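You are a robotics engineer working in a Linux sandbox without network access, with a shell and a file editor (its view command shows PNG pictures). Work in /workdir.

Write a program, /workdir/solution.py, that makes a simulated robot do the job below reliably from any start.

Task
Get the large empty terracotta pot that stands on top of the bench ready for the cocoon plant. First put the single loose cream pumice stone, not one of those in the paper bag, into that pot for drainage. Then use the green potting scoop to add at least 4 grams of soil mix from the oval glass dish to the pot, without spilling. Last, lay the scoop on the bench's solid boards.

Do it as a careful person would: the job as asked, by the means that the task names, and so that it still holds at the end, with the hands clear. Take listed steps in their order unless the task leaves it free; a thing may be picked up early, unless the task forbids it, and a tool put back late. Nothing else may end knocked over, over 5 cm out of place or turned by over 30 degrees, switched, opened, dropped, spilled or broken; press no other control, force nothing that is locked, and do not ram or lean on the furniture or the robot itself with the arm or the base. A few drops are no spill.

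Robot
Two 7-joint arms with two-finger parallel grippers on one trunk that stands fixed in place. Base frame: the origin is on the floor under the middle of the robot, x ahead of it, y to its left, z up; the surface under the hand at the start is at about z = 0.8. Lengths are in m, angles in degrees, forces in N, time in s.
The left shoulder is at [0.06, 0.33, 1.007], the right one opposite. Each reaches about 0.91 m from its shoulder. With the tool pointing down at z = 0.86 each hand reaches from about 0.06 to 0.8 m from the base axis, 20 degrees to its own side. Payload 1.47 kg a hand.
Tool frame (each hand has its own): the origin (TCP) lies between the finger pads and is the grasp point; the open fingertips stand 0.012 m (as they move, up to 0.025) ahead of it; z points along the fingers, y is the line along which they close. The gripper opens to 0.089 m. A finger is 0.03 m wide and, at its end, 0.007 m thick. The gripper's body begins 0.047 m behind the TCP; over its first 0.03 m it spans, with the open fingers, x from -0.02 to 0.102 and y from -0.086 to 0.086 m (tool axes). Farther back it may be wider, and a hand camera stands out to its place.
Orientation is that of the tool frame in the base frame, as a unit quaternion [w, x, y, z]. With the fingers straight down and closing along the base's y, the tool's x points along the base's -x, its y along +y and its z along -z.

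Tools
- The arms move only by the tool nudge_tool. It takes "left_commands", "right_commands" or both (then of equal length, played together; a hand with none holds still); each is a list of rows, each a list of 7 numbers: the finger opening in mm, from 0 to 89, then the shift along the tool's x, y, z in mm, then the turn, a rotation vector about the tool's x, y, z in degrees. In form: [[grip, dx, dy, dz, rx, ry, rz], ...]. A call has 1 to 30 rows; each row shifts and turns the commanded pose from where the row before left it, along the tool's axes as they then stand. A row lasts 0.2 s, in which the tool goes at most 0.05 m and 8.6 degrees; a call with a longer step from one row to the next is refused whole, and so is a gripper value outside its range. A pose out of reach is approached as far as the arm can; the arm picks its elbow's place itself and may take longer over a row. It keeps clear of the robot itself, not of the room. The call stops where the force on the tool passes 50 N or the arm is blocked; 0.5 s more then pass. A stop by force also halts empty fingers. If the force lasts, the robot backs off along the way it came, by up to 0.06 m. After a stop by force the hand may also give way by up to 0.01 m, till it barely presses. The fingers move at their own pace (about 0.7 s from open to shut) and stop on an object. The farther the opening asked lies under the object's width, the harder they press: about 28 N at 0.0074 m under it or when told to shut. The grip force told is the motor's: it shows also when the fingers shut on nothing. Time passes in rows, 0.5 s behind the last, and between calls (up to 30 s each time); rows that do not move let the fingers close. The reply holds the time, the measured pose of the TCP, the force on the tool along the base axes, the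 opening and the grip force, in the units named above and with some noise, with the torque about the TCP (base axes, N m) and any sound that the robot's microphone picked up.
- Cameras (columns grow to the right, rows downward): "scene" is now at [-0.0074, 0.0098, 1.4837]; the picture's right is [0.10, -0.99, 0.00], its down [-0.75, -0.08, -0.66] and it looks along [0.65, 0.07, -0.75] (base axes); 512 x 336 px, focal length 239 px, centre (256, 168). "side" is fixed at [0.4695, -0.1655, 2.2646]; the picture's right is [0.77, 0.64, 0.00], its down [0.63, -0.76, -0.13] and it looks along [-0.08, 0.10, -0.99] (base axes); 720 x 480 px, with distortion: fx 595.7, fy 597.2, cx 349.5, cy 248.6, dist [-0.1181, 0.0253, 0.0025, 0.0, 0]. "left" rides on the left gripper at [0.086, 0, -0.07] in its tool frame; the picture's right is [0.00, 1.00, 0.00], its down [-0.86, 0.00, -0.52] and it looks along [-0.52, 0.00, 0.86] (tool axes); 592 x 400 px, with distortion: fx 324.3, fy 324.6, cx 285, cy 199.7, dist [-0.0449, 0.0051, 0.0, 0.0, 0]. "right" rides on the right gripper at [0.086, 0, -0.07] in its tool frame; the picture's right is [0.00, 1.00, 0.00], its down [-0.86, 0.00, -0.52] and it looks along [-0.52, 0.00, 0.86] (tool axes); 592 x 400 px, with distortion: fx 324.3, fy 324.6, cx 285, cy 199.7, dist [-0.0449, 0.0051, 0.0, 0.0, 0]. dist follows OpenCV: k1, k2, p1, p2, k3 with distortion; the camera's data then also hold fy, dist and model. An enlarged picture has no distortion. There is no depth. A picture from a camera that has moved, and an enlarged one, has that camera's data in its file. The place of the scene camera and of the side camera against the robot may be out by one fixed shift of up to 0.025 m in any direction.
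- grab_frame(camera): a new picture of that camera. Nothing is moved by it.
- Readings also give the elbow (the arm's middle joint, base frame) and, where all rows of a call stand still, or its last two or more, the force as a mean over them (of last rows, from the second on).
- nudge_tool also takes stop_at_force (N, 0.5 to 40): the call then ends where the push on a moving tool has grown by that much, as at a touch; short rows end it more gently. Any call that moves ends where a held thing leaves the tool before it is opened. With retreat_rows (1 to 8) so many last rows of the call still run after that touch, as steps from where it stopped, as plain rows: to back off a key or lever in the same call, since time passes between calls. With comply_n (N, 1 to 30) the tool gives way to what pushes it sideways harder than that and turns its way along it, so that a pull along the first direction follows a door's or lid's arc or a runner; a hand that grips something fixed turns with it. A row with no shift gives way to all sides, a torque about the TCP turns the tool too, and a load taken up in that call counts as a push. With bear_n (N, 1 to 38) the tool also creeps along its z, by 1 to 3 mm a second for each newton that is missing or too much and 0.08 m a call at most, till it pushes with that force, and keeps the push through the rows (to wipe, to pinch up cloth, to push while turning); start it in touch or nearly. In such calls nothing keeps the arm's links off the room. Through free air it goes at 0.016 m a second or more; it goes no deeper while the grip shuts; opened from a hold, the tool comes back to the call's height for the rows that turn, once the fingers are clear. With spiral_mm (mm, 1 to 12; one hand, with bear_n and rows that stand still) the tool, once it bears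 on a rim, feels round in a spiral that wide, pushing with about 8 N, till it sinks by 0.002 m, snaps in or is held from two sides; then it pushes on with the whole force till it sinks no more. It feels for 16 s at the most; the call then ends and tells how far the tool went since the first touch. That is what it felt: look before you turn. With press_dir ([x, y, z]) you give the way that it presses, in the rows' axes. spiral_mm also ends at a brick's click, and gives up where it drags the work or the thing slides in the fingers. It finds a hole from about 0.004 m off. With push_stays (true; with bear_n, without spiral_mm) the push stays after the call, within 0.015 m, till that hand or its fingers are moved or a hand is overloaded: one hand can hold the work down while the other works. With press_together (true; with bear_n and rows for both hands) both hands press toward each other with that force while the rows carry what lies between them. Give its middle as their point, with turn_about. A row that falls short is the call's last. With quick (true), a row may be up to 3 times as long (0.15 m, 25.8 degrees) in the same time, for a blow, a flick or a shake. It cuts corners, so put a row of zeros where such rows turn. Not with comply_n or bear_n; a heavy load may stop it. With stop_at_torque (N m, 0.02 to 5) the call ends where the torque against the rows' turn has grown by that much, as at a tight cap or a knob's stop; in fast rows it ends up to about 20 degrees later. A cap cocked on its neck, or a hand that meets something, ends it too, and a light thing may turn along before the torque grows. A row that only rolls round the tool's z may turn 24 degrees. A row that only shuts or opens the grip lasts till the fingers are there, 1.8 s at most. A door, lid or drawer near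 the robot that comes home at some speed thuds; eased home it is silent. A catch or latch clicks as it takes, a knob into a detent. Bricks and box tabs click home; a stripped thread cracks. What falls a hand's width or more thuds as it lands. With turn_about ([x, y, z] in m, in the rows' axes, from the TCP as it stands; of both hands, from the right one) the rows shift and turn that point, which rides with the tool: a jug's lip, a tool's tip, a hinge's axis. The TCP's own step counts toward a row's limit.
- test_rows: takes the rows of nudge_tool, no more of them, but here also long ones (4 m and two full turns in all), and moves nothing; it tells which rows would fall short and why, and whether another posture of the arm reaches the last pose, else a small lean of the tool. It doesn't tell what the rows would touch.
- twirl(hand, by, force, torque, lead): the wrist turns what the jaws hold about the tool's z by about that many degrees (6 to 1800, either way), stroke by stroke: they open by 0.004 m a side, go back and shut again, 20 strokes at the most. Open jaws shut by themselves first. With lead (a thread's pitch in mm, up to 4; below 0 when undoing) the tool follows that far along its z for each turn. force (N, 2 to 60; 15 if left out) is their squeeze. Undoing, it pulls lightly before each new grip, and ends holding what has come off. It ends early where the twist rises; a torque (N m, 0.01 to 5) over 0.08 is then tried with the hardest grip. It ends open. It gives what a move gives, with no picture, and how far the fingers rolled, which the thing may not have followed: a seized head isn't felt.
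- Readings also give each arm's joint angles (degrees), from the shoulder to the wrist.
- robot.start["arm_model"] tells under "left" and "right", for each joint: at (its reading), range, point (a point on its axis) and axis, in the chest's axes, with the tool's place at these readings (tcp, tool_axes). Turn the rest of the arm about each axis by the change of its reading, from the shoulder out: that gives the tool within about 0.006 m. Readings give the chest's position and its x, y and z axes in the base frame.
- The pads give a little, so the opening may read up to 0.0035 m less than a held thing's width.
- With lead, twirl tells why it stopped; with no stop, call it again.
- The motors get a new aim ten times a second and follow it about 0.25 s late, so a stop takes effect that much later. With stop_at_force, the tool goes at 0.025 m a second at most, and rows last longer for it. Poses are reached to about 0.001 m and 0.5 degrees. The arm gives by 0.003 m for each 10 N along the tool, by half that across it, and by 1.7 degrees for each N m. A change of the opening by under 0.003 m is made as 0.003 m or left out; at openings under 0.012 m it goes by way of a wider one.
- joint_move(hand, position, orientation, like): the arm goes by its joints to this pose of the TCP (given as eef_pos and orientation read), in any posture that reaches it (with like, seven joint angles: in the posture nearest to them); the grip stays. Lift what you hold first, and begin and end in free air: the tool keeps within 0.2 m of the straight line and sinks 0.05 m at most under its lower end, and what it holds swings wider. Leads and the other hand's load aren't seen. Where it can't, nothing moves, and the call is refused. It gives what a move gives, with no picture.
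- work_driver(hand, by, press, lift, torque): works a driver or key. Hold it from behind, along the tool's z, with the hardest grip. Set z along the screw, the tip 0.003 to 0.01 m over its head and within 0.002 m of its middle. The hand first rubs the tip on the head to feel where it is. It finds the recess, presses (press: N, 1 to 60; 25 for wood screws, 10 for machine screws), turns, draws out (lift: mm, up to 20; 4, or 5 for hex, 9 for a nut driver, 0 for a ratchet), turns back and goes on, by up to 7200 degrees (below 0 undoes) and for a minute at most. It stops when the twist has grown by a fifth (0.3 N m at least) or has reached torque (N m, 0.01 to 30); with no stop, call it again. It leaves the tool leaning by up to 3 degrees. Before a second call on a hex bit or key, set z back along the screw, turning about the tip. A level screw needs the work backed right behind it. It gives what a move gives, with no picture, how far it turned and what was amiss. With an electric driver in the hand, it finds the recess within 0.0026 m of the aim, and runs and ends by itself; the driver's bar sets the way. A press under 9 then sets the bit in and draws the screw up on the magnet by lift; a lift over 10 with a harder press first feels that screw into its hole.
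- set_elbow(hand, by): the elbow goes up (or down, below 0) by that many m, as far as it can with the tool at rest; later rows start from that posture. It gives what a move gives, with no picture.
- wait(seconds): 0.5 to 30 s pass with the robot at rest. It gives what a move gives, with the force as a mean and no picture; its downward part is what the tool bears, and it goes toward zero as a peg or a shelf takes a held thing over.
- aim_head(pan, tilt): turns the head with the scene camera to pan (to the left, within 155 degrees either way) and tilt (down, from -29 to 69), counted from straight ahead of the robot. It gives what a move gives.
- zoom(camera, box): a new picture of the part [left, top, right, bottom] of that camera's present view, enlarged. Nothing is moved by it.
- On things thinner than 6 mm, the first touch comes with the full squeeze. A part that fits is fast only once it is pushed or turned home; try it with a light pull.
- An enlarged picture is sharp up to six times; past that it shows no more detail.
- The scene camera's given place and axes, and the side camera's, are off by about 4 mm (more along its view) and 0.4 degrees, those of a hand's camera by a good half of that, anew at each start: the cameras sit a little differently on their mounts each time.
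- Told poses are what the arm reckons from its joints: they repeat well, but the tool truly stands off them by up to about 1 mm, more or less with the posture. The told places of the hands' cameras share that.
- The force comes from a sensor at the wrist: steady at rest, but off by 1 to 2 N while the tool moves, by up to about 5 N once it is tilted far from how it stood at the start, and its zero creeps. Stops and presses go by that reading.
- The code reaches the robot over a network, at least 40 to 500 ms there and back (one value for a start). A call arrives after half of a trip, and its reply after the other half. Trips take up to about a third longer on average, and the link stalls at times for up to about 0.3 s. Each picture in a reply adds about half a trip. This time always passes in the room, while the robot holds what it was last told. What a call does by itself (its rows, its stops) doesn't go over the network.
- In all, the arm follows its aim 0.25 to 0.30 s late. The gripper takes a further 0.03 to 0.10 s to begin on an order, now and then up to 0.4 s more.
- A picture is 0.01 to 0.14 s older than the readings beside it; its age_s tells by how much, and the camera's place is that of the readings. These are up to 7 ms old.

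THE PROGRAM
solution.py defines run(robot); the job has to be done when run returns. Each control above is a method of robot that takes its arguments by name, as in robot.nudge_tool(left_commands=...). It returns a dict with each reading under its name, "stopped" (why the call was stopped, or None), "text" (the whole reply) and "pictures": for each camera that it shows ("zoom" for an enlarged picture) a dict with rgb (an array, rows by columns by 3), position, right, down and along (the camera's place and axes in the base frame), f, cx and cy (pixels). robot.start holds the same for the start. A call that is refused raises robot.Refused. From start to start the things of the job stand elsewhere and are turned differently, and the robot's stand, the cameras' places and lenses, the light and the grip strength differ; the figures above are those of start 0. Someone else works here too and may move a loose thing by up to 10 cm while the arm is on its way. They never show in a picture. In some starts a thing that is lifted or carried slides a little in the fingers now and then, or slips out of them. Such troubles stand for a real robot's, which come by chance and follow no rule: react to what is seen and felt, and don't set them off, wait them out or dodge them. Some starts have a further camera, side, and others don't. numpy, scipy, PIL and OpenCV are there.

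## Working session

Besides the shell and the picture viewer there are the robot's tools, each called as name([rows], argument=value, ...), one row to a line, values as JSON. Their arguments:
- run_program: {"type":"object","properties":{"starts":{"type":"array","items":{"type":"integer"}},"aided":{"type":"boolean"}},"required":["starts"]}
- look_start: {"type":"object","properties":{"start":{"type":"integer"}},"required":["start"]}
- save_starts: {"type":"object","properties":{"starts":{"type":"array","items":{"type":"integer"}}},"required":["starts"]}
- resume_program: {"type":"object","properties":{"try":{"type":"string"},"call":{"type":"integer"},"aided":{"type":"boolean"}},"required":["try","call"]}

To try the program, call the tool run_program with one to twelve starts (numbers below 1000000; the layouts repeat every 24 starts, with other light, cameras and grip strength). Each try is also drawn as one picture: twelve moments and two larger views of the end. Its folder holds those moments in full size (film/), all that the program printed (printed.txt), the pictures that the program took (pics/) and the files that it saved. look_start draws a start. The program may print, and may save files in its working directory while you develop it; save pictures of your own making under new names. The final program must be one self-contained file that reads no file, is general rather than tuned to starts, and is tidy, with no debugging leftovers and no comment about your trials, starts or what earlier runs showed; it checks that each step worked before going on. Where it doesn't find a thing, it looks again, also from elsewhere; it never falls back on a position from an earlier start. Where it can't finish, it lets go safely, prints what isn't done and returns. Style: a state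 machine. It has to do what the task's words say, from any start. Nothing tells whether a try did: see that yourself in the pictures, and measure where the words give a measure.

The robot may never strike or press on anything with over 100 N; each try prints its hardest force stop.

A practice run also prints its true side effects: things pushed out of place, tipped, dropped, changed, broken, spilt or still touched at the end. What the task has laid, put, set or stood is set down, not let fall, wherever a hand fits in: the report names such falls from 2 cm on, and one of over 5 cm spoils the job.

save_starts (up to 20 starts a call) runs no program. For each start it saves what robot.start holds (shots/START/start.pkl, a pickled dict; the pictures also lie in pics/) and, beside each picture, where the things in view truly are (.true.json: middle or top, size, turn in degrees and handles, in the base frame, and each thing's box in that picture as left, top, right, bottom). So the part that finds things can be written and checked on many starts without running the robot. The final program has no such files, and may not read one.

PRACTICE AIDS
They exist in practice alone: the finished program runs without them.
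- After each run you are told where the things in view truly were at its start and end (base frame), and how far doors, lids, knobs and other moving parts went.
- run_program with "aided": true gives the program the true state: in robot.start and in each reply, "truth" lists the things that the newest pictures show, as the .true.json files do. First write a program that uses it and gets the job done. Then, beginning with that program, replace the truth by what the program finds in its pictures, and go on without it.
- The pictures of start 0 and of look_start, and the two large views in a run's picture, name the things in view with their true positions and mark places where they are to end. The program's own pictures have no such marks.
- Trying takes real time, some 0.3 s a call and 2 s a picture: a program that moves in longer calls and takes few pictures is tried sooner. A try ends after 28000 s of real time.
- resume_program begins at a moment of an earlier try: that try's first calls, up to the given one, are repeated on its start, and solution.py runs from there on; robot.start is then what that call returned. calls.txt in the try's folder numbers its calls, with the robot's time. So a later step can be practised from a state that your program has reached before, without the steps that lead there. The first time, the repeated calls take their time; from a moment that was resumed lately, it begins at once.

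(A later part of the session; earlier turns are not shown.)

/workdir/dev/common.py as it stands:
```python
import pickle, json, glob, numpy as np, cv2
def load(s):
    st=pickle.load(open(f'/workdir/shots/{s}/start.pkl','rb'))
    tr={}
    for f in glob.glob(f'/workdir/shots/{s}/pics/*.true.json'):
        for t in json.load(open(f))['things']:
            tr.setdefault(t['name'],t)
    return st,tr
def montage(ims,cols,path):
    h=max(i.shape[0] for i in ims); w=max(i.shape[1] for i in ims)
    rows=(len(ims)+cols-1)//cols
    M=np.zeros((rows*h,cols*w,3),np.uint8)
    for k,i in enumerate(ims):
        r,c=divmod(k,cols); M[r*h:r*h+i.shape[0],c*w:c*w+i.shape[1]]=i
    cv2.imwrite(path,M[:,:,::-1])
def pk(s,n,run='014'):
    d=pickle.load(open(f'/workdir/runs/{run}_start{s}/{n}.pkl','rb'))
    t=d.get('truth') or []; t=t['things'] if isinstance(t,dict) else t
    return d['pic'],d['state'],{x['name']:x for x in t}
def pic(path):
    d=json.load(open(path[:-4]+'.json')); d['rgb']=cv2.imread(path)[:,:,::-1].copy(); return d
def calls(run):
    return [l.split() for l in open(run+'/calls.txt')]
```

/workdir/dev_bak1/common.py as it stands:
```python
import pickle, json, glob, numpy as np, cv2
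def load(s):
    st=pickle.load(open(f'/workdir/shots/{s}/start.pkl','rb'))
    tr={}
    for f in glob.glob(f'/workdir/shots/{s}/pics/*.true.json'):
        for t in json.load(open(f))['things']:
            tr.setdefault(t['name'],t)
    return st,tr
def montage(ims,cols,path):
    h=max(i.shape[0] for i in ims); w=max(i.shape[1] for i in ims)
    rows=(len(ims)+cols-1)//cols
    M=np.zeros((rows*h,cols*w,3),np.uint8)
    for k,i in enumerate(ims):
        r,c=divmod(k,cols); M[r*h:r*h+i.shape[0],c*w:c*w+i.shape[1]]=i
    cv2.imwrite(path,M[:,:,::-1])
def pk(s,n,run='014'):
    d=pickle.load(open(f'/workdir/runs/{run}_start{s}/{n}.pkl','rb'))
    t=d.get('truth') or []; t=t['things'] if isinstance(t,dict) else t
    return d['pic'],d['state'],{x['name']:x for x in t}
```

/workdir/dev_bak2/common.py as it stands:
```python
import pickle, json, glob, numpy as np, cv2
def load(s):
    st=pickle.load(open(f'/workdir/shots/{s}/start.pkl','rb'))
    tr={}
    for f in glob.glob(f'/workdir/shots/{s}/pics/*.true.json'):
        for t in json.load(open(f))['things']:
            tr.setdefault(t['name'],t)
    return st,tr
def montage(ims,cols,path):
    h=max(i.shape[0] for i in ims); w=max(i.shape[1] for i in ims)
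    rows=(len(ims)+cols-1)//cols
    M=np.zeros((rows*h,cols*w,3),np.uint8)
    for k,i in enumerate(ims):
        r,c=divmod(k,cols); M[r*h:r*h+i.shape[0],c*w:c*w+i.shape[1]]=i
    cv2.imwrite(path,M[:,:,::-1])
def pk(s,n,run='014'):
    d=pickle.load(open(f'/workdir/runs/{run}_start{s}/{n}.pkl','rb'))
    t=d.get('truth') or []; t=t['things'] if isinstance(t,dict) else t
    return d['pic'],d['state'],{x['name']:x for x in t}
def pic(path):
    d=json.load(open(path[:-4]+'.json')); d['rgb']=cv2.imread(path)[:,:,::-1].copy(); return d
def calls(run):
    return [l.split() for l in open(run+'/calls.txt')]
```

run_program(starts=[300,301,302,303,304,305,306,307,308,309,310,311])

```text
start 300: the program ran to its end; ended at 134 s after 85 calls; force stops 0; side effects: none; picture: runs/025_start300/film.png
truly, at the start (base frame, m): pumice stone middle [0.409, 0.459, 0.811], turned 68.0 degrees; large terracotta pot middle [0.4, -0.1, 0.849], turned -90.0 degrees; green potting scoop middle [0.454, -0.341, 0.804], turned 82.0 degrees; oval glass dish middle [0.39, 0.15, 0.826], turned -90.0 degrees; potting bench top [0.46, 0.1, 0.8], turned -90.0 degrees; shrivelled leaf middle [0.543, -0.132, 0.803], turned -55.0 degrees; cream glazed pot middle [0.575, -0.285, 0.858], turned -90.0 degrees; cocoon plant leaf middle [0.528, 0.022, 0.805], turned 40.0 degrees; cocoon plant leaf middle [0.583, 0.091, 0.805], turned -70.0 degrees; cocoon plant leaf middle [0.572, -0.053, 0.805], turned -140.0 degrees
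truly, at the end (base frame, m): pumice stone middle [0.39, -0.108, 0.818], turned 24.0 degrees; large terracotta pot middle [0.4, -0.1, 0.849], turned -90.0 degrees; green potting scoop middle [0.407, -0.377, 0.804], turned 60.0 degrees; oval glass dish middle [0.39, 0.15, 0.826], turned -90.0 degrees; potting bench top [0.46, 0.1, 0.8], turned -90.0 degrees; lid middle [0.6, 0.655, 0.894], turned -90.0 degrees; pebble cup middle [0.575, -0.445, 0.838], turned -90.0 degrees; fertiliser jar middle [0.6, 0.655, 0.849], turned -90.0 degrees; fertiliser saucer middle [0.625, 0.49, 0.809], turned -90.0 degrees; cream glazed pot middle [0.575, -0.285, 0.858], turned -90.0 degrees; pot saucer middle [0.575, -0.66, 0.81], turned -90.0 degrees; tweezer spoon middle [0.581, 0.335, 0.805], turned 70.0 degrees; sprung prong of the tweezer spoon middle [0.565, 0.311, 0.805], turned to -0.0 degrees (shut 0.0, open 15.0); moisture meter middle [0.675, -0.618, 0.813], turned -90.0 degrees
truly, parts that move: sprung prong of the tweezer spoon turns from 0 (shut) to 15 (open) degrees: -0 at the start, -0 to -0 on the way, -0 at the end; tool drawer slides from 0 (shut) to 320 (open) mm: 0 at the start, 0 to 0 on the way, 0 at the end; label drawer slides from 0 (shut) to 320 (open) mm: 0 at the start, 0 to 0 on the way, 0 at the end; kitchen scale tare button slides from 0 (shut) to 2 (open) mm: -0 at the start, -0 to -0 on the way, -0 at the end; cloth drawer slides from 0 (shut) to 320 (open) mm: 0 at the start, 0 to 0 on the way, 0 at the end
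soil area 27.0 poured 11.6 {'survey': 2}
Done: the stone and the soil mix are in the pot, and the scoop lies on the bench.

start 301: the program ran to its end; ended at 136 s after 86 calls; force stops 0; side effects: none; picture: runs/025_start301/film.png
truly, at the start (base frame, m): pumice stone middle [0.453, 0.336, 0.811], turned 171.0 degrees; large terracotta pot middle [0.339, -0.154, 0.849], turned -16.0 degrees; green potting scoop middle [0.353, -0.384, 0.804], turned 108.0 degrees; oval glass dish middle [0.39, 0.1, 0.826], turned -90.0 degrees; potting bench top [0.46, 0.05, 0.8], turned -90.0 degrees; cocoon plant leaf middle [0.528, -0.027, 0.805], turned 40.0 degrees; cocoon plant leaf middle [0.583, 0.041, 0.805], turned -70.0 degrees
truly, at the end (base frame, m): pumice stone middle [0.369, -0.142, 0.819], turned 66.0 degrees; large terracotta pot middle [0.339, -0.154, 0.849], turned -16.0 degrees; green potting scoop middle [0.357, -0.384, 0.804], turned 60.0 degrees; oval glass dish middle [0.39, 0.1, 0.826], turned -90.0 degrees; potting bench top [0.46, 0.05, 0.8], turned -90.0 degrees; lid middle [0.6, 0.605, 0.894], turned -90.0 degrees; pebble cup middle [0.575, -0.495, 0.838], turned -90.0 degrees; fertiliser jar middle [0.6, 0.605, 0.849], turned -90.0 degrees; cream glazed pot middle [0.575, -0.335, 0.858], turned -90.0 degrees; fertiliser saucer middle [0.625, 0.44, 0.809], turned -90.0 degrees; kitchen scale tare button middle [0.509, 0.74, 0.819], slid to -0.0 (shut 0.0, open 0.002); tweezer spoon middle [0.581, 0.285, 0.805], turned 70.0 degrees; moisture meter middle [0.675, -0.668, 0.813], turned -90.0 degrees; pot saucer middle [0.575, -0.71, 0.81], turned -90.0 degrees; sprung prong of the tweezer spoon middle [0.565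, 0.261, 0.805], turned to -0.0 degrees (shut 0.0, open 15.0)
truly, parts that move: sprung prong of the tweezer spoon turns from 0 (shut) to 15 (open) degrees: -0 at the start, -0 to -0 on the way, -0 at the end; kitchen scale tare button slides from 0 (shut) to 2 (open) mm: -0 at the start, -0 to -0 on the way, -0 at the end; label drawer slides from 0 (shut) to 320 (open) mm: 0 at the start, 0 to 0 on the way, 0 at the end; tool drawer slides from 0 (shut) to 320 (open) mm: 0 at the start, 0 to 0 on the way, 0 at the end; cloth drawer slides from 0 (shut) to 320 (open) mm: 0 at the start, 0 to 0 on the way, 0 at the end
soil area 32.0 poured 12.2 {'survey': 2}
Done: the stone and the soil mix are in the pot, and the scoop lies on the bench.

start 302: the program ran to its end; ended at 131 s after 85 calls; force stops 0; side effects: none; picture: runs/025_start302/film.png
truly, at the start (base frame, m): pumice stone middle [0.295, 0.269, 0.811], turned -150.0 degrees; large terracotta pot middle [0.467, -0.144, 0.849], turned -172.0 degrees; green potting scoop middle [0.333, -0.361, 0.804], turned 126.0 degrees; oval glass dish middle [0.44, 0.1, 0.826], turned -90.0 degrees; potting bench top [0.51, 0.05, 0.8], turned -90.0 degrees; cream glazed pot middle [0.625, -0.335, 0.858], turned -90.0 degrees; cocoon plant leaf middle [0.578, -0.028, 0.805], turned 40.0 degrees; shrivelled leaf middle [0.593, -0.182, 0.803], turned -55.0 degrees; cocoon plant leaf middle [0.633, 0.041, 0.805], turned -70.0 degrees; tool drawer middle [0.466, 0.05, 0.705], slid to 0.0 (shut 0.0, open 0.32); cocoon plant leaf middle [0.622, -0.103, 0.805], turned -140.0 degrees; sprung prong of the tweezer spoon middle [0.615, 0.261, 0.805], turned to -0.0 degrees (shut 0.0, open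 15.0); pebble cup middle [0.625, -0.495, 0.838], turned -90.0 degrees
truly, at the end (base frame, m): pumice stone middle [0.457, -0.116, 0.815], turned -163.0 degrees; large terracotta pot middle [0.467, -0.144, 0.849], turned -172.0 degrees; green potting scoop middle [0.379, -0.358, 0.804], turned 60.0 degrees; oval glass dish middle [0.44, 0.1, 0.826], turned -90.0 degrees; potting bench top [0.51, 0.05, 0.8], turned -90.0 degrees; lid middle [0.65, 0.605, 0.894], turned -90.0 degrees; pebble cup middle [0.625, -0.495, 0.838], turned -90.0 degrees; fertiliser jar middle [0.65, 0.605, 0.849], turned -90.0 degrees; cream glazed pot middle [0.625, -0.335, 0.858], turned -90.0 degrees; fertiliser saucer middle [0.675, 0.44, 0.809], turned -90.0 degrees; kitchen scale tare button middle [0.559, 0.74, 0.819], slid to -0.0 (shut 0.0, open 0.002)
truly, parts that move: tool drawer slides from 0 (shut) to 320 (open) mm: 0 at the start, 0 to 0 on the way, 0 at the end; sprung prong of the tweezer spoon turns from 0 (shut) to 15 (open) degrees: -0 at the start, -0 to -0 on the way, -0 at the end; kitchen scale tare button slides from 0 (shut) to 2 (open) mm: -0 at the start, -0 to -0 on the way, -0 at the end; label drawer slides from 0 (shut) to 320 (open) mm: 0 at the start, 0 to 0 on the way, 0 at the end; cloth drawer slides from 0 (shut) to 320 (open) mm: 0 at the start, 0 to 0 on the way, 0 at the end
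soil area 34.9 poured 12.3 {'survey': 2}
Done: the stone and the soil mix are in the pot, and the scoop lies on the bench.

start 303: the program ran to its end; ended at 149 s after 85 calls; force stops 0; side effects: none; picture: runs/025_start303/film.png
truly, at the start (base frame, m): pumice stone middle [0.344, 0.489, 0.811], turned 114.0 degrees; large terracotta pot middle [0.367, -0.191, 0.849], turned -164.0 degrees; green potting scoop middle [0.377, -0.441, 0.804], turned 141.0 degrees; oval glass dish middle [0.39, 0.1, 0.826], turned -90.0 degrees; potting bench top [0.46, 0.05, 0.8], turned -90.0 degrees; cocoon plant leaf middle [0.528, -0.028, 0.805], turned 40.0 degrees; cocoon plant leaf middle [0.583, 0.041, 0.805], turned -70.0 degrees; sprung prong of the tweezer spoon middle [0.565, 0.261, 0.805], turned to -0.0 degrees (shut 0.0, open 15.0); tool drawer middle [0.416, 0.05, 0.705], slid to 0.0 (shut 0.0, open 0.32); cocoon plant leaf middle [0.572, -0.103, 0.805], turned -140.0 degrees; tweezer spoon middle [0.581, 0.285, 0.805], turned 70.0 degrees; cream glazed pot middle [0.575, -0.335, 0.858], turned -90.0 degrees; shrivelled leaf middle [0.543, -0.182, 0.803], turned -55.0 degrees
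truly, at the end (base frame, m): pumice stone middle [0.353, -0.171, 0.815], turned -36.0 degrees; large terracotta pot middle [0.367, -0.191, 0.849], turned -164.0 degrees; green potting scoop middle [0.379, -0.443, 0.804], turned 60.0 degrees; oval glass dish middle [0.39, 0.1, 0.826], turned -90.0 degrees; potting bench top [0.46, 0.05, 0.8], turned -90.0 degrees; lid middle [0.6, 0.605, 0.894], turned -90.0 degrees; pebble cup middle [0.575, -0.495, 0.838], turned -90.0 degrees; fertiliser jar middle [0.6, 0.605, 0.849], turned -90.0 degrees; cream glazed pot middle [0.575, -0.335, 0.858], turned -90.0 degrees; fertiliser saucer middle [0.625, 0.44, 0.809], turned -90.0 degrees; kitchen scale tare button middle [0.509, 0.74, 0.819], slid to -0.0 (shut 0.0, open 0.002); moisture meter middle [0.675, -0.668, 0.813], turned -90.0 degrees; tweezer spoon middle [0.581, 0.285, 0.805], turned 70.0 degrees; pot saucer middle [0.575, -0.71, 0.81], turned -90.0 degrees; sprung prong of the tweezer spoon middle [0.565, 0.261, 0.805], turned to -0.0 degrees (shut 0.0, open 15.0)
truly, parts that move: sprung prong of the tweezer spoon turns from 0 (shut) to 15 (open) degrees: -0 at the start, -0 to -0 on the way, -0 at the end; tool drawer slides from 0 (shut) to 320 (open) mm: 0 at the start, 0 to 0 on the way, 0 at the end; kitchen scale tare button slides from 0 (shut) to 2 (open) mm: -0 at the start, -0 to -0 on the way, -0 at the end; label drawer slides from 0 (shut) to 320 (open) mm: 0 at the start, 0 to 0 on the way, 0 at the end; cloth drawer slides from 0 (shut) to 320 (open) mm: 0 at the start, 0 to 0 on the way, 0 at the end
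soil area 32.6 poured 12.1 {'survey': 2}
Done: the stone and the soil mix are in the pot, and the scoop lies on the bench.

start 304: the program ran to its end; ended at 129 s after 86 calls; force stops 0; side effects: none; picture: runs/025_start304/film.png
truly, at the start (base frame, m): pumice stone middle [0.569, 0.399, 0.811], turned -92.0 degrees; large terracotta pot middle [0.375, -0.146, 0.849], turned 30.0 degrees; green potting scoop middle [0.396, -0.35, 0.804], turned 40.0 degrees; oval glass dish middle [0.44, 0.15, 0.826], turned -90.0 degrees; potting bench top [0.51, 0.1, 0.8], turned -90.0 degrees; shrivelled leaf middle [0.593, -0.132, 0.803], turned -55.0 degrees; cream glazed pot middle [0.625, -0.285, 0.858], turned -90.0 degrees; cocoon plant leaf middle [0.622, -0.053, 0.805], turned -140.0 degrees; cocoon plant leaf middle [0.578, 0.022, 0.805], turned 40.0 degrees
truly, at the end (base frame, m): pumice stone middle [0.385, -0.147, 0.818], turned -123.0 degrees; large terracotta pot middle [0.375, -0.146, 0.849], turned 30.0 degrees; green potting scoop middle [0.395, -0.366, 0.804], turned 60.0 degrees; oval glass dish middle [0.44, 0.15, 0.826], turned -90.0 degrees; potting bench top [0.51, 0.1, 0.8], turned -90.0 degrees; lid middle [0.65, 0.655, 0.894], turned -90.0 degrees; pebble cup middle [0.625, -0.445, 0.838], turned -90.0 degrees; fertiliser jar middle [0.65, 0.655, 0.849], turned -90.0 degrees; cream glazed pot middle [0.625, -0.285, 0.858], turned -90.0 degrees; fertiliser saucer middle [0.675, 0.49, 0.809], turned -90.0 degrees; pot saucer middle [0.625, -0.66, 0.81], turned -90.0 degrees; tweezer spoon middle [0.631, 0.335, 0.805], turned 70.0 degrees; sprung prong of the tweezer spoon middle [0.615, 0.311, 0.805], turned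 to -0.0 degrees (shut 0.0, open 15.0)
truly, parts that move: sprung prong of the tweezer spoon turns from 0 (shut) to 15 (open) degrees: -0 at the start, -0 to -0 on the way, -0 at the end; label drawer slides from 0 (shut) to 320 (open) mm: 0 at the start, 0 to 0 on the way, 0 at the end; kitchen scale tare button slides from 0 (shut) to 2 (open) mm: -0 at the start, -0 to -0 on the way, -0 at the end; tool drawer slides from 0 (shut) to 320 (open) mm: 0 at the start, 0 to 0 on the way, 0 at the end; cloth drawer slides from 0 (shut) to 320 (open) mm: 0 at the start, 0 to 0 on the way, 0 at the end
soil area 31.2 poured 13.9 {'survey': 2}
Done: the stone and the soil mix are in the pot, and the scoop lies on the bench.

start 305: the program ran to its end; ended at 137 s after 85 calls; force stops 0; side effects: none; picture: runs/025_start305/film.png
truly, at the start (base frame, m): pumice stone middle [0.237, 0.481, 0.811], turned 87.0 degrees; large terracotta pot middle [0.34, -0.113, 0.849], turned 61.0 degrees; green potting scoop middle [0.456, -0.362, 0.804], turned -78.0 degrees; oval glass dish middle [0.39, 0.15, 0.826], turned -90.0 degrees; potting bench top [0.46, 0.1, 0.8], turned -90.0 degrees; shrivelled leaf middle [0.543, -0.132, 0.803], turned -55.0 degrees; cream glazed pot middle [0.575, -0.285, 0.858], turned -90.0 degrees; cocoon plant leaf middle [0.572, -0.053, 0.805], turned -140.0 degrees; cocoon plant leaf middle [0.528, 0.023, 0.805], turned 40.0 degrees; cocoon plant leaf middle [0.583, 0.091, 0.805], turned -70.0 degrees; sprung prong of the tweezer spoon middle [0.565, 0.311, 0.805], turned to -0.0 degrees (shut 0.0, open 15.0)
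truly, at the end (base frame, m): pumice stone middle [0.323, -0.127, 0.819], turned -48.0 degrees; large terracotta pot middle [0.34, -0.113, 0.849], turned 61.0 degrees; green potting scoop middle [0.418, -0.359, 0.804], turned 61.0 degrees; oval glass dish middle [0.39, 0.15, 0.826], turned -90.0 degrees; potting bench top [0.46, 0.1, 0.8], turned -90.0 degrees; lid middle [0.6, 0.655, 0.894], turned -90.0 degrees; pebble cup middle [0.575, -0.445, 0.838], turned -90.0 degrees; fertiliser jar middle [0.6, 0.655, 0.849], turned -90.0 degrees; fertiliser saucer middle [0.625, 0.49, 0.809], turned -90.0 degrees; cream glazed pot middle [0.575, -0.285, 0.858], turned -90.0 degrees; tweezer spoon middle [0.581, 0.335, 0.805], turned 70.0 degrees; pot saucer middle [0.575, -0.66, 0.81], turned -90.0 degrees; sprung prong of the tweezer spoon middle [0.565, 0.311, 0.805], turned to -0.0 degrees (shut 0.0, open 15.0); moisture meter middle [0.675, -0.618, 0.813], turned -90.0 degrees
truly, parts that move: sprung prong of the tweezer spoon turns from 0 (shut) to 15 (open) degrees: -0 at the start, -0 to -0 on the way, -0 at the end; label drawer slides from 0 (shut) to 320 (open) mm: 0 at the start, 0 to 0 on the way, 0 at the end; kitchen scale tare button slides from 0 (shut) to 2 (open) mm: -0 at the start, -0 to -0 on the way, -0 at the end; tool drawer slides from 0 (shut) to 320 (open) mm: 0 at the start, 0 to 0 on the way, 0 at the end; cloth drawer slides from 0 (shut) to 320 (open) mm: 0 at the start, 0 to 0 on the way, 0 at the end
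soil area 30.3 poured 11.8 {'survey': 2}
Done: the stone and the soil mix are in the pot, and the scoop lies on the bench.

start 306: the program ran to its end; ended at 131 s after 85 calls; force stops 0; side effects: none; picture: runs/025_start306/film.png
truly, at the start (base frame, m): pumice stone middle [0.512, 0.345, 0.811], turned 18.0 degrees; large terracotta pot middle [0.312, -0.162, 0.849], turned 148.0 degrees; green potting scoop middle [0.421, -0.35, 0.804], turned -52.0 degrees; oval glass dish middle [0.39, 0.1, 0.826], turned -90.0 degrees; potting bench top [0.46, 0.05, 0.8], turned -90.0 degrees; cream glazed pot middle [0.575, -0.335, 0.858], turned -90.0 degrees; shrivelled leaf middle [0.543, -0.182, 0.803], turned -55.0 degrees
truly, at the end (base frame, m): pumice stone middle [0.309, -0.131, 0.815], turned -5.0 degrees; large terracotta pot middle [0.312, -0.162, 0.849], turned 148.0 degrees; green potting scoop middle [0.404, -0.347, 0.804], turned 60.0 degrees; oval glass dish middle [0.39, 0.1, 0.826], turned -90.0 degrees; potting bench top [0.46, 0.05, 0.8], turned -90.0 degrees; lid middle [0.6, 0.605, 0.894], turned -90.0 degrees; pebble cup middle [0.575, -0.495, 0.838], turned -90.0 degrees; fertiliser jar middle [0.6, 0.605, 0.849], turned -90.0 degrees; cream glazed pot middle [0.575, -0.335, 0.858], turned -90.0 degrees; fertiliser saucer middle [0.625, 0.44, 0.809], turned -90.0 degrees; kitchen scale tare button middle [0.509, 0.74, 0.819], slid to -0.0 (shut 0.0, open 0.002); moisture meter middle [0.675, -0.668, 0.813], turned -90.0 degrees; pot saucer middle [0.575, -0.71, 0.81], turned -90.0 degrees; tweezer spoon middle [0.581, 0.285, 0.805], turned 70.0 degrees; sprung prong of the tweezer spoon middle [0.565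, 0.261, 0.805], turned to -0.0 degrees (shut 0.0, open 15.0)
truly, parts that move: kitchen scale tare button slides from 0 (shut) to 2 (open) mm: -0 at the start, -0 to -0 on the way, -0 at the end; sprung prong of the tweezer spoon turns from 0 (shut) to 15 (open) degrees: -0 at the start, -0 to -0 on the way, -0 at the end; label drawer slides from 0 (shut) to 320 (open) mm: 0 at the start, 0 to 0 on the way, 0 at the end; tool drawer slides from 0 (shut) to 320 (open) mm: 0 at the start, 0 to 0 on the way, 0 at the end; cloth drawer slides from 0 (shut) to 320 (open) mm: 0 at the start, 0 to 0 on the way, 0 at the end
soil area 30.1 poured 13.0 {'survey': 2}
Done: the stone and the soil mix are in the pot, and the scoop lies on the bench.

start 307: the program ran to its end; ended at 135 s after 85 calls; force stops 0; side effects: none; picture: runs/025_start307/film.png
truly, at the start (base frame, m): pumice stone middle [0.259, 0.318, 0.811], turned 108.0 degrees; large terracotta pot middle [0.431, -0.169, 0.849], turned -178.0 degrees; green potting scoop middle [0.414, -0.433, 0.804], turned 106.0 degrees; oval glass dish middle [0.346, 0.112, 0.826], turned 101.0 degrees; potting bench top [0.46, 0.05, 0.8], turned -90.0 degrees; shrivelled leaf middle [0.543, -0.182, 0.803], turned -55.0 degrees; cream glazed pot middle [0.575, -0.335, 0.858], turned -90.0 degrees; cocoon plant leaf middle [0.528, -0.028, 0.805], turned 40.0 degrees; cocoon plant leaf middle [0.583, 0.041, 0.805], turned -70.0 degrees; cocoon plant leaf middle [0.572, -0.103, 0.805], turned -140.0 degrees; sprung prong of the tweezer spoon middle [0.565, 0.261, 0.805], turned to -0.0 degrees (shut 0.0, open 15.0)
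truly, at the end (base frame, m): pumice stone middle [0.447, -0.165, 0.818], turned 96.0 degrees; large terracotta pot middle [0.431, -0.169, 0.849], turned -178.0 degrees; green potting scoop middle [0.401, -0.43, 0.804], turned 60.0 degrees; oval glass dish middle [0.346, 0.112, 0.826], turned 101.0 degrees; potting bench top [0.46, 0.05, 0.8], turned -90.0 degrees; lid middle [0.6, 0.605, 0.894], turned -90.0 degrees; pebble cup middle [0.575, -0.495, 0.838], turned -90.0 degrees; fertiliser jar middle [0.6, 0.605, 0.849], turned -90.0 degrees; cream glazed pot middle [0.575, -0.335, 0.858], turned -90.0 degrees; fertiliser saucer middle [0.625, 0.44, 0.809], turned -90.0 degrees; kitchen scale tare button middle [0.509, 0.74, 0.819], slid to -0.0 (shut 0.0, open 0.002); moisture meter middle [0.675, -0.668, 0.813], turned -90.0 degrees; pot saucer middle [0.575, -0.71, 0.81], turned -90.0 degrees; tweezer spoon middle [0.581, 0.285, 0.805], turned 70.0 degrees; sprung prong of the tweezer spoon middle [0.565, 0.261, 0.805], turned to -0.0 degrees (shut 0.0, open 15.0)
truly, parts that move: sprung prong of the tweezer spoon turns from 0 (shut) to 15 (open) degrees: -0 at the start, -0 to -0 on the way, -0 at the end; kitchen scale tare button slides from 0 (shut) to 2 (open) mm: -0 at the start, -0 to -0 on the way, -0 at the end; tool drawer slides from 0 (shut) to 320 (open) mm: 0 at the start, 0 to 0 on the way, 0 at the end; label drawer slides from 0 (shut) to 320 (open) mm: 0 at the start, 0 to 0 on the way, 0 at the end; cloth drawer slides from 0 (shut) to 320 (open) mm: 0 at the start, 0 to 0 on the way, 0 at the end
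soil area 37.7 poured 17.6 {'survey': 2}
Done: the stone and the soil mix are in the pot, and the scoop lies on the bench.

start 308: the program ran to its end; ended at 167 s after 95 calls; force stops 0; side effects: none; picture: runs/025_start308/film.png
truly, at the start (base frame, m): pumice stone middle [0.292, 0.507, 0.811], turned 119.0 degrees; large terracotta pot middle [0.295, -0.152, 0.849], turned 178.0 degrees; green potting scoop middle [0.344, -0.291, 0.804], turned -12.0 degrees; oval glass dish middle [0.39, 0.1, 0.826], turned -90.0 degrees; potting bench top [0.46, 0.05, 0.8], turned -90.0 degrees; cocoon plant leaf middle [0.528, -0.028, 0.805], turned 40.0 degrees; cocoon plant leaf middle [0.583, 0.041, 0.805], turned -70.0 degrees; shrivelled leaf middle [0.543, -0.182, 0.803], turned -55.0 degrees; cocoon plant leaf middle [0.572, -0.103, 0.805], turned -140.0 degrees; cream glazed pot middle [0.575, -0.335, 0.858], turned -90.0 degrees; sprung prong of the tweezer spoon middle [0.565, 0.261, 0.805], turned to -0.0 degrees (shut 0.0, open 15.0)
truly, at the end (base frame, m): pumice stone middle [0.286, -0.152, 0.818], turned 39.0 degrees; large terracotta pot middle [0.295, -0.152, 0.849], turned 178.0 degrees; green potting scoop middle [0.361, -0.306, 0.804], turned 59.0 degrees; oval glass dish middle [0.39, 0.1, 0.826], turned -90.0 degrees; potting bench top [0.46, 0.05, 0.8], turned -90.0 degrees; lid middle [0.6, 0.605, 0.894], turned -90.0 degrees; pebble cup middle [0.575, -0.495, 0.838], turned -90.0 degrees; fertiliser jar middle [0.6, 0.605, 0.849], turned -90.0 degrees; cream glazed pot middle [0.575, -0.335, 0.858], turned -90.0 degrees; fertiliser saucer middle [0.625, 0.44, 0.809], turned -90.0 degrees; kitchen scale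 tare button middle [0.509, 0.74, 0.819], slid to -0.0 (shut 0.0, open 0.002); tweezer spoon middle [0.581, 0.285, 0.805], turned 70.0 degrees; moisture meter middle [0.675, -0.668, 0.813], turned -90.0 degrees; pot saucer middle [0.575, -0.71, 0.81], turned -90.0 degrees; sprung prong of the tweezer spoon middle [0.565, 0.261, 0.805], turned to -0.0 degrees (shut 0.0, open 15.0)
truly, parts that move: sprung prong of the tweezer spoon turns from 0 (shut) to 15 (open) degrees: -0 at the start, -0 to -0 on the way, -0 at the end; kitchen scale tare button slides from 0 (shut) to 2 (open) mm: -0 at the start, -0 to -0 on the way, -0 at the end; label drawer slides from 0 (shut) to 320 (open) mm: 0 at the start, 0 to 0 on the way, 0 at the end; tool drawer slides from 0 (shut) to 320 (open) mm: 0 at the start, 0 to 0 on the way, 0 at the end; cloth drawer slides from 0 (shut) to 320 (open) mm: 0 at the start, 0 to 0 on the way, 0 at the end
soil area 26.5 poured 13.1 {'survey': 2}
Done: the stone and the soil mix are in the pot, and the scoop lies on the bench.

start 309: the program ran to its end; ended at 135 s after 85 calls; force stops 0; side effects: none; picture: runs/025_start309/film.png
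truly, at the start (base frame, m): pumice stone middle [0.301, 0.503, 0.811], turned 88.0 degrees; large terracotta pot middle [0.409, -0.197, 0.849], turned 39.0 degrees; green potting scoop middle [0.286, -0.397, 0.804], turned 57.0 degrees; oval glass dish middle [0.353, 0.151, 0.826], turned -93.0 degrees; potting bench top [0.46, 0.05, 0.8], turned -90.0 degrees; cocoon plant leaf middle [0.528, -0.028, 0.805], turned 40.0 degrees; cocoon plant leaf middle [0.583, 0.041, 0.805], turned -70.0 degrees; sprung prong of the tweezer spoon middle [0.565, 0.261, 0.805], turned to -0.0 degrees (shut 0.0, open 15.0); cocoon plant leaf middle [0.572, -0.103, 0.805], turned -140.0 degrees; tool drawer middle [0.416, 0.05, 0.705], slid to 0.0 (shut 0.0, open 0.32); shrivelled leaf middle [0.543, -0.182, 0.803], turned -55.0 degrees; tweezer spoon middle [0.581, 0.285, 0.805], turned 70.0 degrees; cream glazed pot middle [0.575, -0.335, 0.858], turned -90.0 degrees
truly, at the end (base frame, m): pumice stone middle [0.4, -0.215, 0.818], turned 8.0 degrees; large terracotta pot middle [0.409, -0.197, 0.849], turned 39.0 degrees; green potting scoop middle [0.331, -0.427, 0.804], turned 60.0 degrees; oval glass dish middle [0.353, 0.151, 0.826], turned -93.0 degrees; potting bench top [0.46, 0.05, 0.8], turned -90.0 degrees; lid middle [0.6, 0.605, 0.894], turned -90.0 degrees; pebble cup middle [0.575, -0.495, 0.838], turned -90.0 degrees; fertiliser jar middle [0.6, 0.605, 0.849], turned -90.0 degrees; cream glazed pot middle [0.575, -0.335, 0.858], turned -90.0 degrees; fertiliser saucer middle [0.625, 0.44, 0.809], turned -90.0 degrees; kitchen scale tare button middle [0.509, 0.74, 0.819], slid to -0.0 (shut 0.0, open 0.002); tweezer spoon middle [0.581, 0.285, 0.805],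 turned 70.0 degrees; moisture meter middle [0.675, -0.668, 0.813], turned -90.0 degrees; pot saucer middle [0.575, -0.71, 0.81], turned -90.0 degrees; sprung prong of the tweezer spoon middle [0.565, 0.261, 0.805], turned to -0.0 degrees (shut 0.0, open 15.0)
truly, parts that move: sprung prong of the tweezer spoon turns from 0 (shut) to 15 (open) degrees: -0 at the start, -0 to -0 on the way, -0 at the end; tool drawer slides from 0 (shut) to 320 (open) mm: 0 at the start, 0 to 0 on the way, 0 at the end; kitchen scale tare button slides from 0 (shut) to 2 (open) mm: -0 at the start, -0 to -0 on the way, -0 at the end; label drawer slides from 0 (shut) to 320 (open) mm: 0 at the start, 0 to 0 on the way, 0 at the end; cloth drawer slides from 0 (shut) to 320 (open) mm: 0 at the start, 0 to 0 on the way, 0 at the end
soil area 28.8 poured 12.0 {'survey': 2}
Done: the stone and the soil mix are in the pot, and the scoop lies on the bench.

start 310: the program ran to its end; ended at 129 s after 85 calls; force stops 0; side effects: none; picture: runs/025_start310/film.png
truly, at the start (base frame, m): pumice stone middle [0.521, 0.513, 0.811], turned 36.0 degrees; large terracotta pot middle [0.4, -0.15, 0.849], turned -90.0 degrees; green potting scoop middle [0.321, -0.328, 0.804], turned -20.0 degrees; oval glass dish middle [0.39, 0.1, 0.826], turned -90.0 degrees; potting bench top [0.46, 0.05, 0.8], turned -90.0 degrees; shrivelled leaf middle [0.543, -0.182, 0.803], turned -55.0 degrees; cream glazed pot middle [0.575, -0.335, 0.858], turned -90.0 degrees; cocoon plant leaf middle [0.528, -0.028, 0.805], turned 40.0 degrees; cocoon plant leaf middle [0.572, -0.103, 0.805], turned -140.0 degrees
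truly, at the end (base frame, m): pumice stone middle [0.399, -0.153, 0.817], turned -150.0 degrees; large terracotta pot middle [0.4, -0.15, 0.849], turned -90.0 degrees; green potting scoop middle [0.331, -0.373, 0.804], turned 60.0 degrees; oval glass dish middle [0.39, 0.1, 0.826], turned -90.0 degrees; potting bench top [0.46, 0.05, 0.8], turned -90.0 degrees; lid middle [0.6, 0.605, 0.894], turned -90.0 degrees; pebble cup middle [0.575, -0.495, 0.838], turned -90.0 degrees; fertiliser jar middle [0.6, 0.605, 0.849], turned -90.0 degrees; cream glazed pot middle [0.575, -0.335, 0.858], turned -90.0 degrees; fertiliser saucer middle [0.625, 0.44, 0.809], turned -90.0 degrees; kitchen scale tare button middle [0.509, 0.74, 0.819], slid to -0.0 (shut 0.0, open 0.002); tweezer spoon middle [0.581, 0.285, 0.805], turned 70.0 degrees; moisture meter middle [0.675, -0.668, 0.813], turned -90.0 degrees; pot saucer middle [0.575, -0.71, 0.81], turned -90.0 degrees; sprung prong of the tweezer spoon middle [0.565, 0.261, 0.805], turned to -0.0 degrees (shut 0.0, open 15.0)
truly, parts that move: kitchen scale tare button slides from 0 (shut) to 2 (open) mm: -0 at the start, -0 to -0 on the way, -0 at the end; sprung prong of the tweezer spoon turns from 0 (shut) to 15 (open) degrees: -0 at the start, -0 to -0 on the way, -0 at the end; tool drawer slides from 0 (shut) to 320 (open) mm: 0 at the start, 0 to 0 on the way, 0 at the end; label drawer slides from 0 (shut) to 320 (open) mm: 0 at the start, 0 to 0 on the way, 0 at the end; cloth drawer slides from 0 (shut) to 320 (open) mm: 0 at the start, 0 to 0 on the way, 0 at the end
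soil area 43.8 poured 11.3 {'survey': 2}
Done: the stone and the soil mix are in the pot, and the scoop lies on the bench.

start 311: the program ran to its end; ended at 90 s after 66 calls; force stops 0; side effects: big spoon on the floor; big spoon was dropped, not set down; green potting scoop was let fall 7 cm into its place; picture: runs/025_start311/film.png
truly, at the start (base frame, m): pumice stone middle [0.463, 0.383, 0.811], turned 78.0 degrees; large terracotta pot middle [0.361, -0.157, 0.849], turned 166.0 degrees; green potting scoop middle [0.346, -0.367, 0.804], turned 33.0 degrees; oval glass dish middle [0.44, 0.1, 0.826], turned -90.0 degrees; potting bench top [0.51, 0.05, 0.8], turned -90.0 degrees; cocoon plant leaf middle [0.578, -0.028, 0.805], turned 40.0 degrees; cocoon plant leaf middle [0.633, 0.041, 0.805], turned -70.0 degrees; shrivelled leaf middle [0.593, -0.182, 0.803], turned -55.0 degrees
truly, at the end (base frame, m): pumice stone middle [0.338, -0.176, 0.815], turned -113.0 degrees; large terracotta pot middle [0.361, -0.157, 0.849], turned 166.0 degrees; green potting scoop middle [0.324, -0.426, 0.008], turned 163.0 degrees; oval glass dish middle [0.44, 0.1, 0.826], turned -90.0 degrees; potting bench top [0.51, 0.05, 0.8], turned -90.0 degrees; lid middle [0.65, 0.605, 0.894], turned -90.0 degrees; pebble cup middle [0.625, -0.495, 0.838], turned -90.0 degrees; fertiliser jar middle [0.65, 0.605, 0.849], turned -90.0 degrees; cream glazed pot middle [0.625, -0.335, 0.858], turned -90.0 degrees; fertiliser saucer middle [0.675, 0.44, 0.809], turned -90.0 degrees; kitchen scale tare button middle [0.559, 0.74, 0.819], slid to -0.0 (shut 0.0, open 0.002)
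truly, parts that move: kitchen scale tare button slides from 0 (shut) to 2 (open) mm: -0 at the start, -0 to -0 on the way, -0 at the end; sprung prong of the tweezer spoon turns from 0 (shut) to 15 (open) degrees: -0 at the start, -0 to -0 on the way, -0 at the end; label drawer slides from 0 (shut) to 320 (open) mm: 0 at the start, 0 to 0 on the way, 0 at the end; tool drawer slides from 0 (shut) to 320 (open) mm: 0 at the start, 0 to 0 on the way, 0 at the end; cloth drawer slides from 0 (shut) to 320 (open) mm: 0 at the start, 0 to 0 on the way, 0 at the end
pick_scoop: the right hand lost what it held
fetch_scoop: the place is out of the right hand's reach
fetch_scoop: the place is out of the right hand's reach
fetch_scoop: the place is out of the right hand's reach
fetch_scoop: the place is out of the right hand's reach
fetch_scoop: the place is out of the right hand's reach
fetch_scoop: the place is out of the right hand's reach
fetch_scoop: the place is out of the right hand's reach
Not done: the pot is not seen to hold 4 g of soil mix; the scoop has not been laid on the boards.
```

```bash
cd /workdir/runs; sed -n '/== pick_scoop/,/== survey/p' 025_start311/log.txt | head -18 | cut -c1-140; for s in 300 301 302 303 304 305 306 307 308 309 310; do echo $s $(grep '^hold' 025_start$s/log.txt | awk '{print $3}' | tr -d '(' | tr '\n' ' '); done; cd ../dev; python -c "
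from common import *
import glob
r='/workdir/runs/025_start311/pics/'
f=sorted(glob.glob(r+'*_right.png')); print([x[-13:] for x in f])
ims=[cv2.imread(n)[:,:,::-1] for n in f[2:4]]
montage(ims,2,'/tmp/m.png')"
```

```text
== pick_scoop 50
lean 19
  nudge t 52.4 right (0.4399 -0.5002 1.16) w 0.0887 F (0.1 -0.1 -0.1) (4 -10 -24 95 -4 95 -20) None
  joint t 54.3 right (0.3384 -0.3695 1.05) w 0.0887 (-9 -53 -7 149 8 70 -46) None
  nudge t 55.2 right (0.3384 -0.3691 1.031) w 0.0887 F (-0.3 0.1 0) (-9 -54 -7 152 8 67 -46) None
scoop 0.8744 (0.346 -0.366 0.8112) 35
scoop at (0.3454 -0.3664 0.8112) 33.16
  nudge t 57.3 right (0.3358 -0.3722 0.8996) w 0.0335 F (0.1 0.1 0.3) (-7 -47 -12 170 8 44 -54) None
scoop 0.8702 (0.3454 -0.3664 0.8112) 35
scoop at (0.3444 -0.3669 0.8112) 33.12
  nudge t 58.8 right (0.3353 -0.3733 0.8605) w 0.0335 F (-0.2 -0.1 -0.1) (-6 -41 -14 175 9 34 -57) None
  nudge t 61.4 right (0.3361 -0.373 0.8284) w 0.0335 F (-0.6 -0.3 0.8) (-1 -34 -18 176 12 24 -61) stopped in row 10 (right hand): the force 
  nudge t 62.3 right (0.336 -0.372 0.8302) w 0.0335 F (0 -0.1 -0.1) (-1 -34 -18 176 12 24 -61) None
  nudge t 63.5 right (0.3361 -0.3721 0.8303) w 0.0096 F (0.1 0 -0.1) (-1 -34 -18 176 12 24 -61) None
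  nudge t 64.7 right (0.3358 -0.3731 0.85) w 0.0096 F (0 0 -0.4) (-4 -39 -16 175 10 31 -58) None
  nudge t 66.2 right (0.3363 -0.3725 0.9871) w 0 F (0.2 0.4 0) (-7 -54 -10 159 7 61 -50) stopped in row 5 (right hand): the held thing left 
!! the right hand lost what it held
== recover 66.2
300 -0.0008 -0.0012 -0.0044 -0.0037 -0.0042 -0.0048
301 0.0017 0.002 -0.0008 -0.0033 -0.0084 -0.0075
302 0.0043 0.005 0.0051 0.0065 0.0054 0.0061
303 0.0063 0.0069 0.0074 0.0079 0.0074 0.0083
304 0.0068 0.0053 0.0028 0.0034 -0.0023 -0.0078
305 -0.013 -0.0174 -0.0232 -0.0217 -0.0213 -0.0215
306 0.0055 0.0055 0.0065 0.0075 0.0066 0.0071
307 0.0038 0.0041 0.0046 0.0056 0.0049 0.0055
308 -0.0014 -0.0064 -0.0061 -0.0061 -0.0059 -0.0052 -0.005 -0.0048 -0.0049
309 -0.0036 -0.0046 -0.0029 -0.0076 -0.0107 -0.0121
310 0.0039 0.0033 0.0037 0.0034 0.0025 0.0036
['000_right.png', '007_right.png', '048_right.png', '050_right.png']
```

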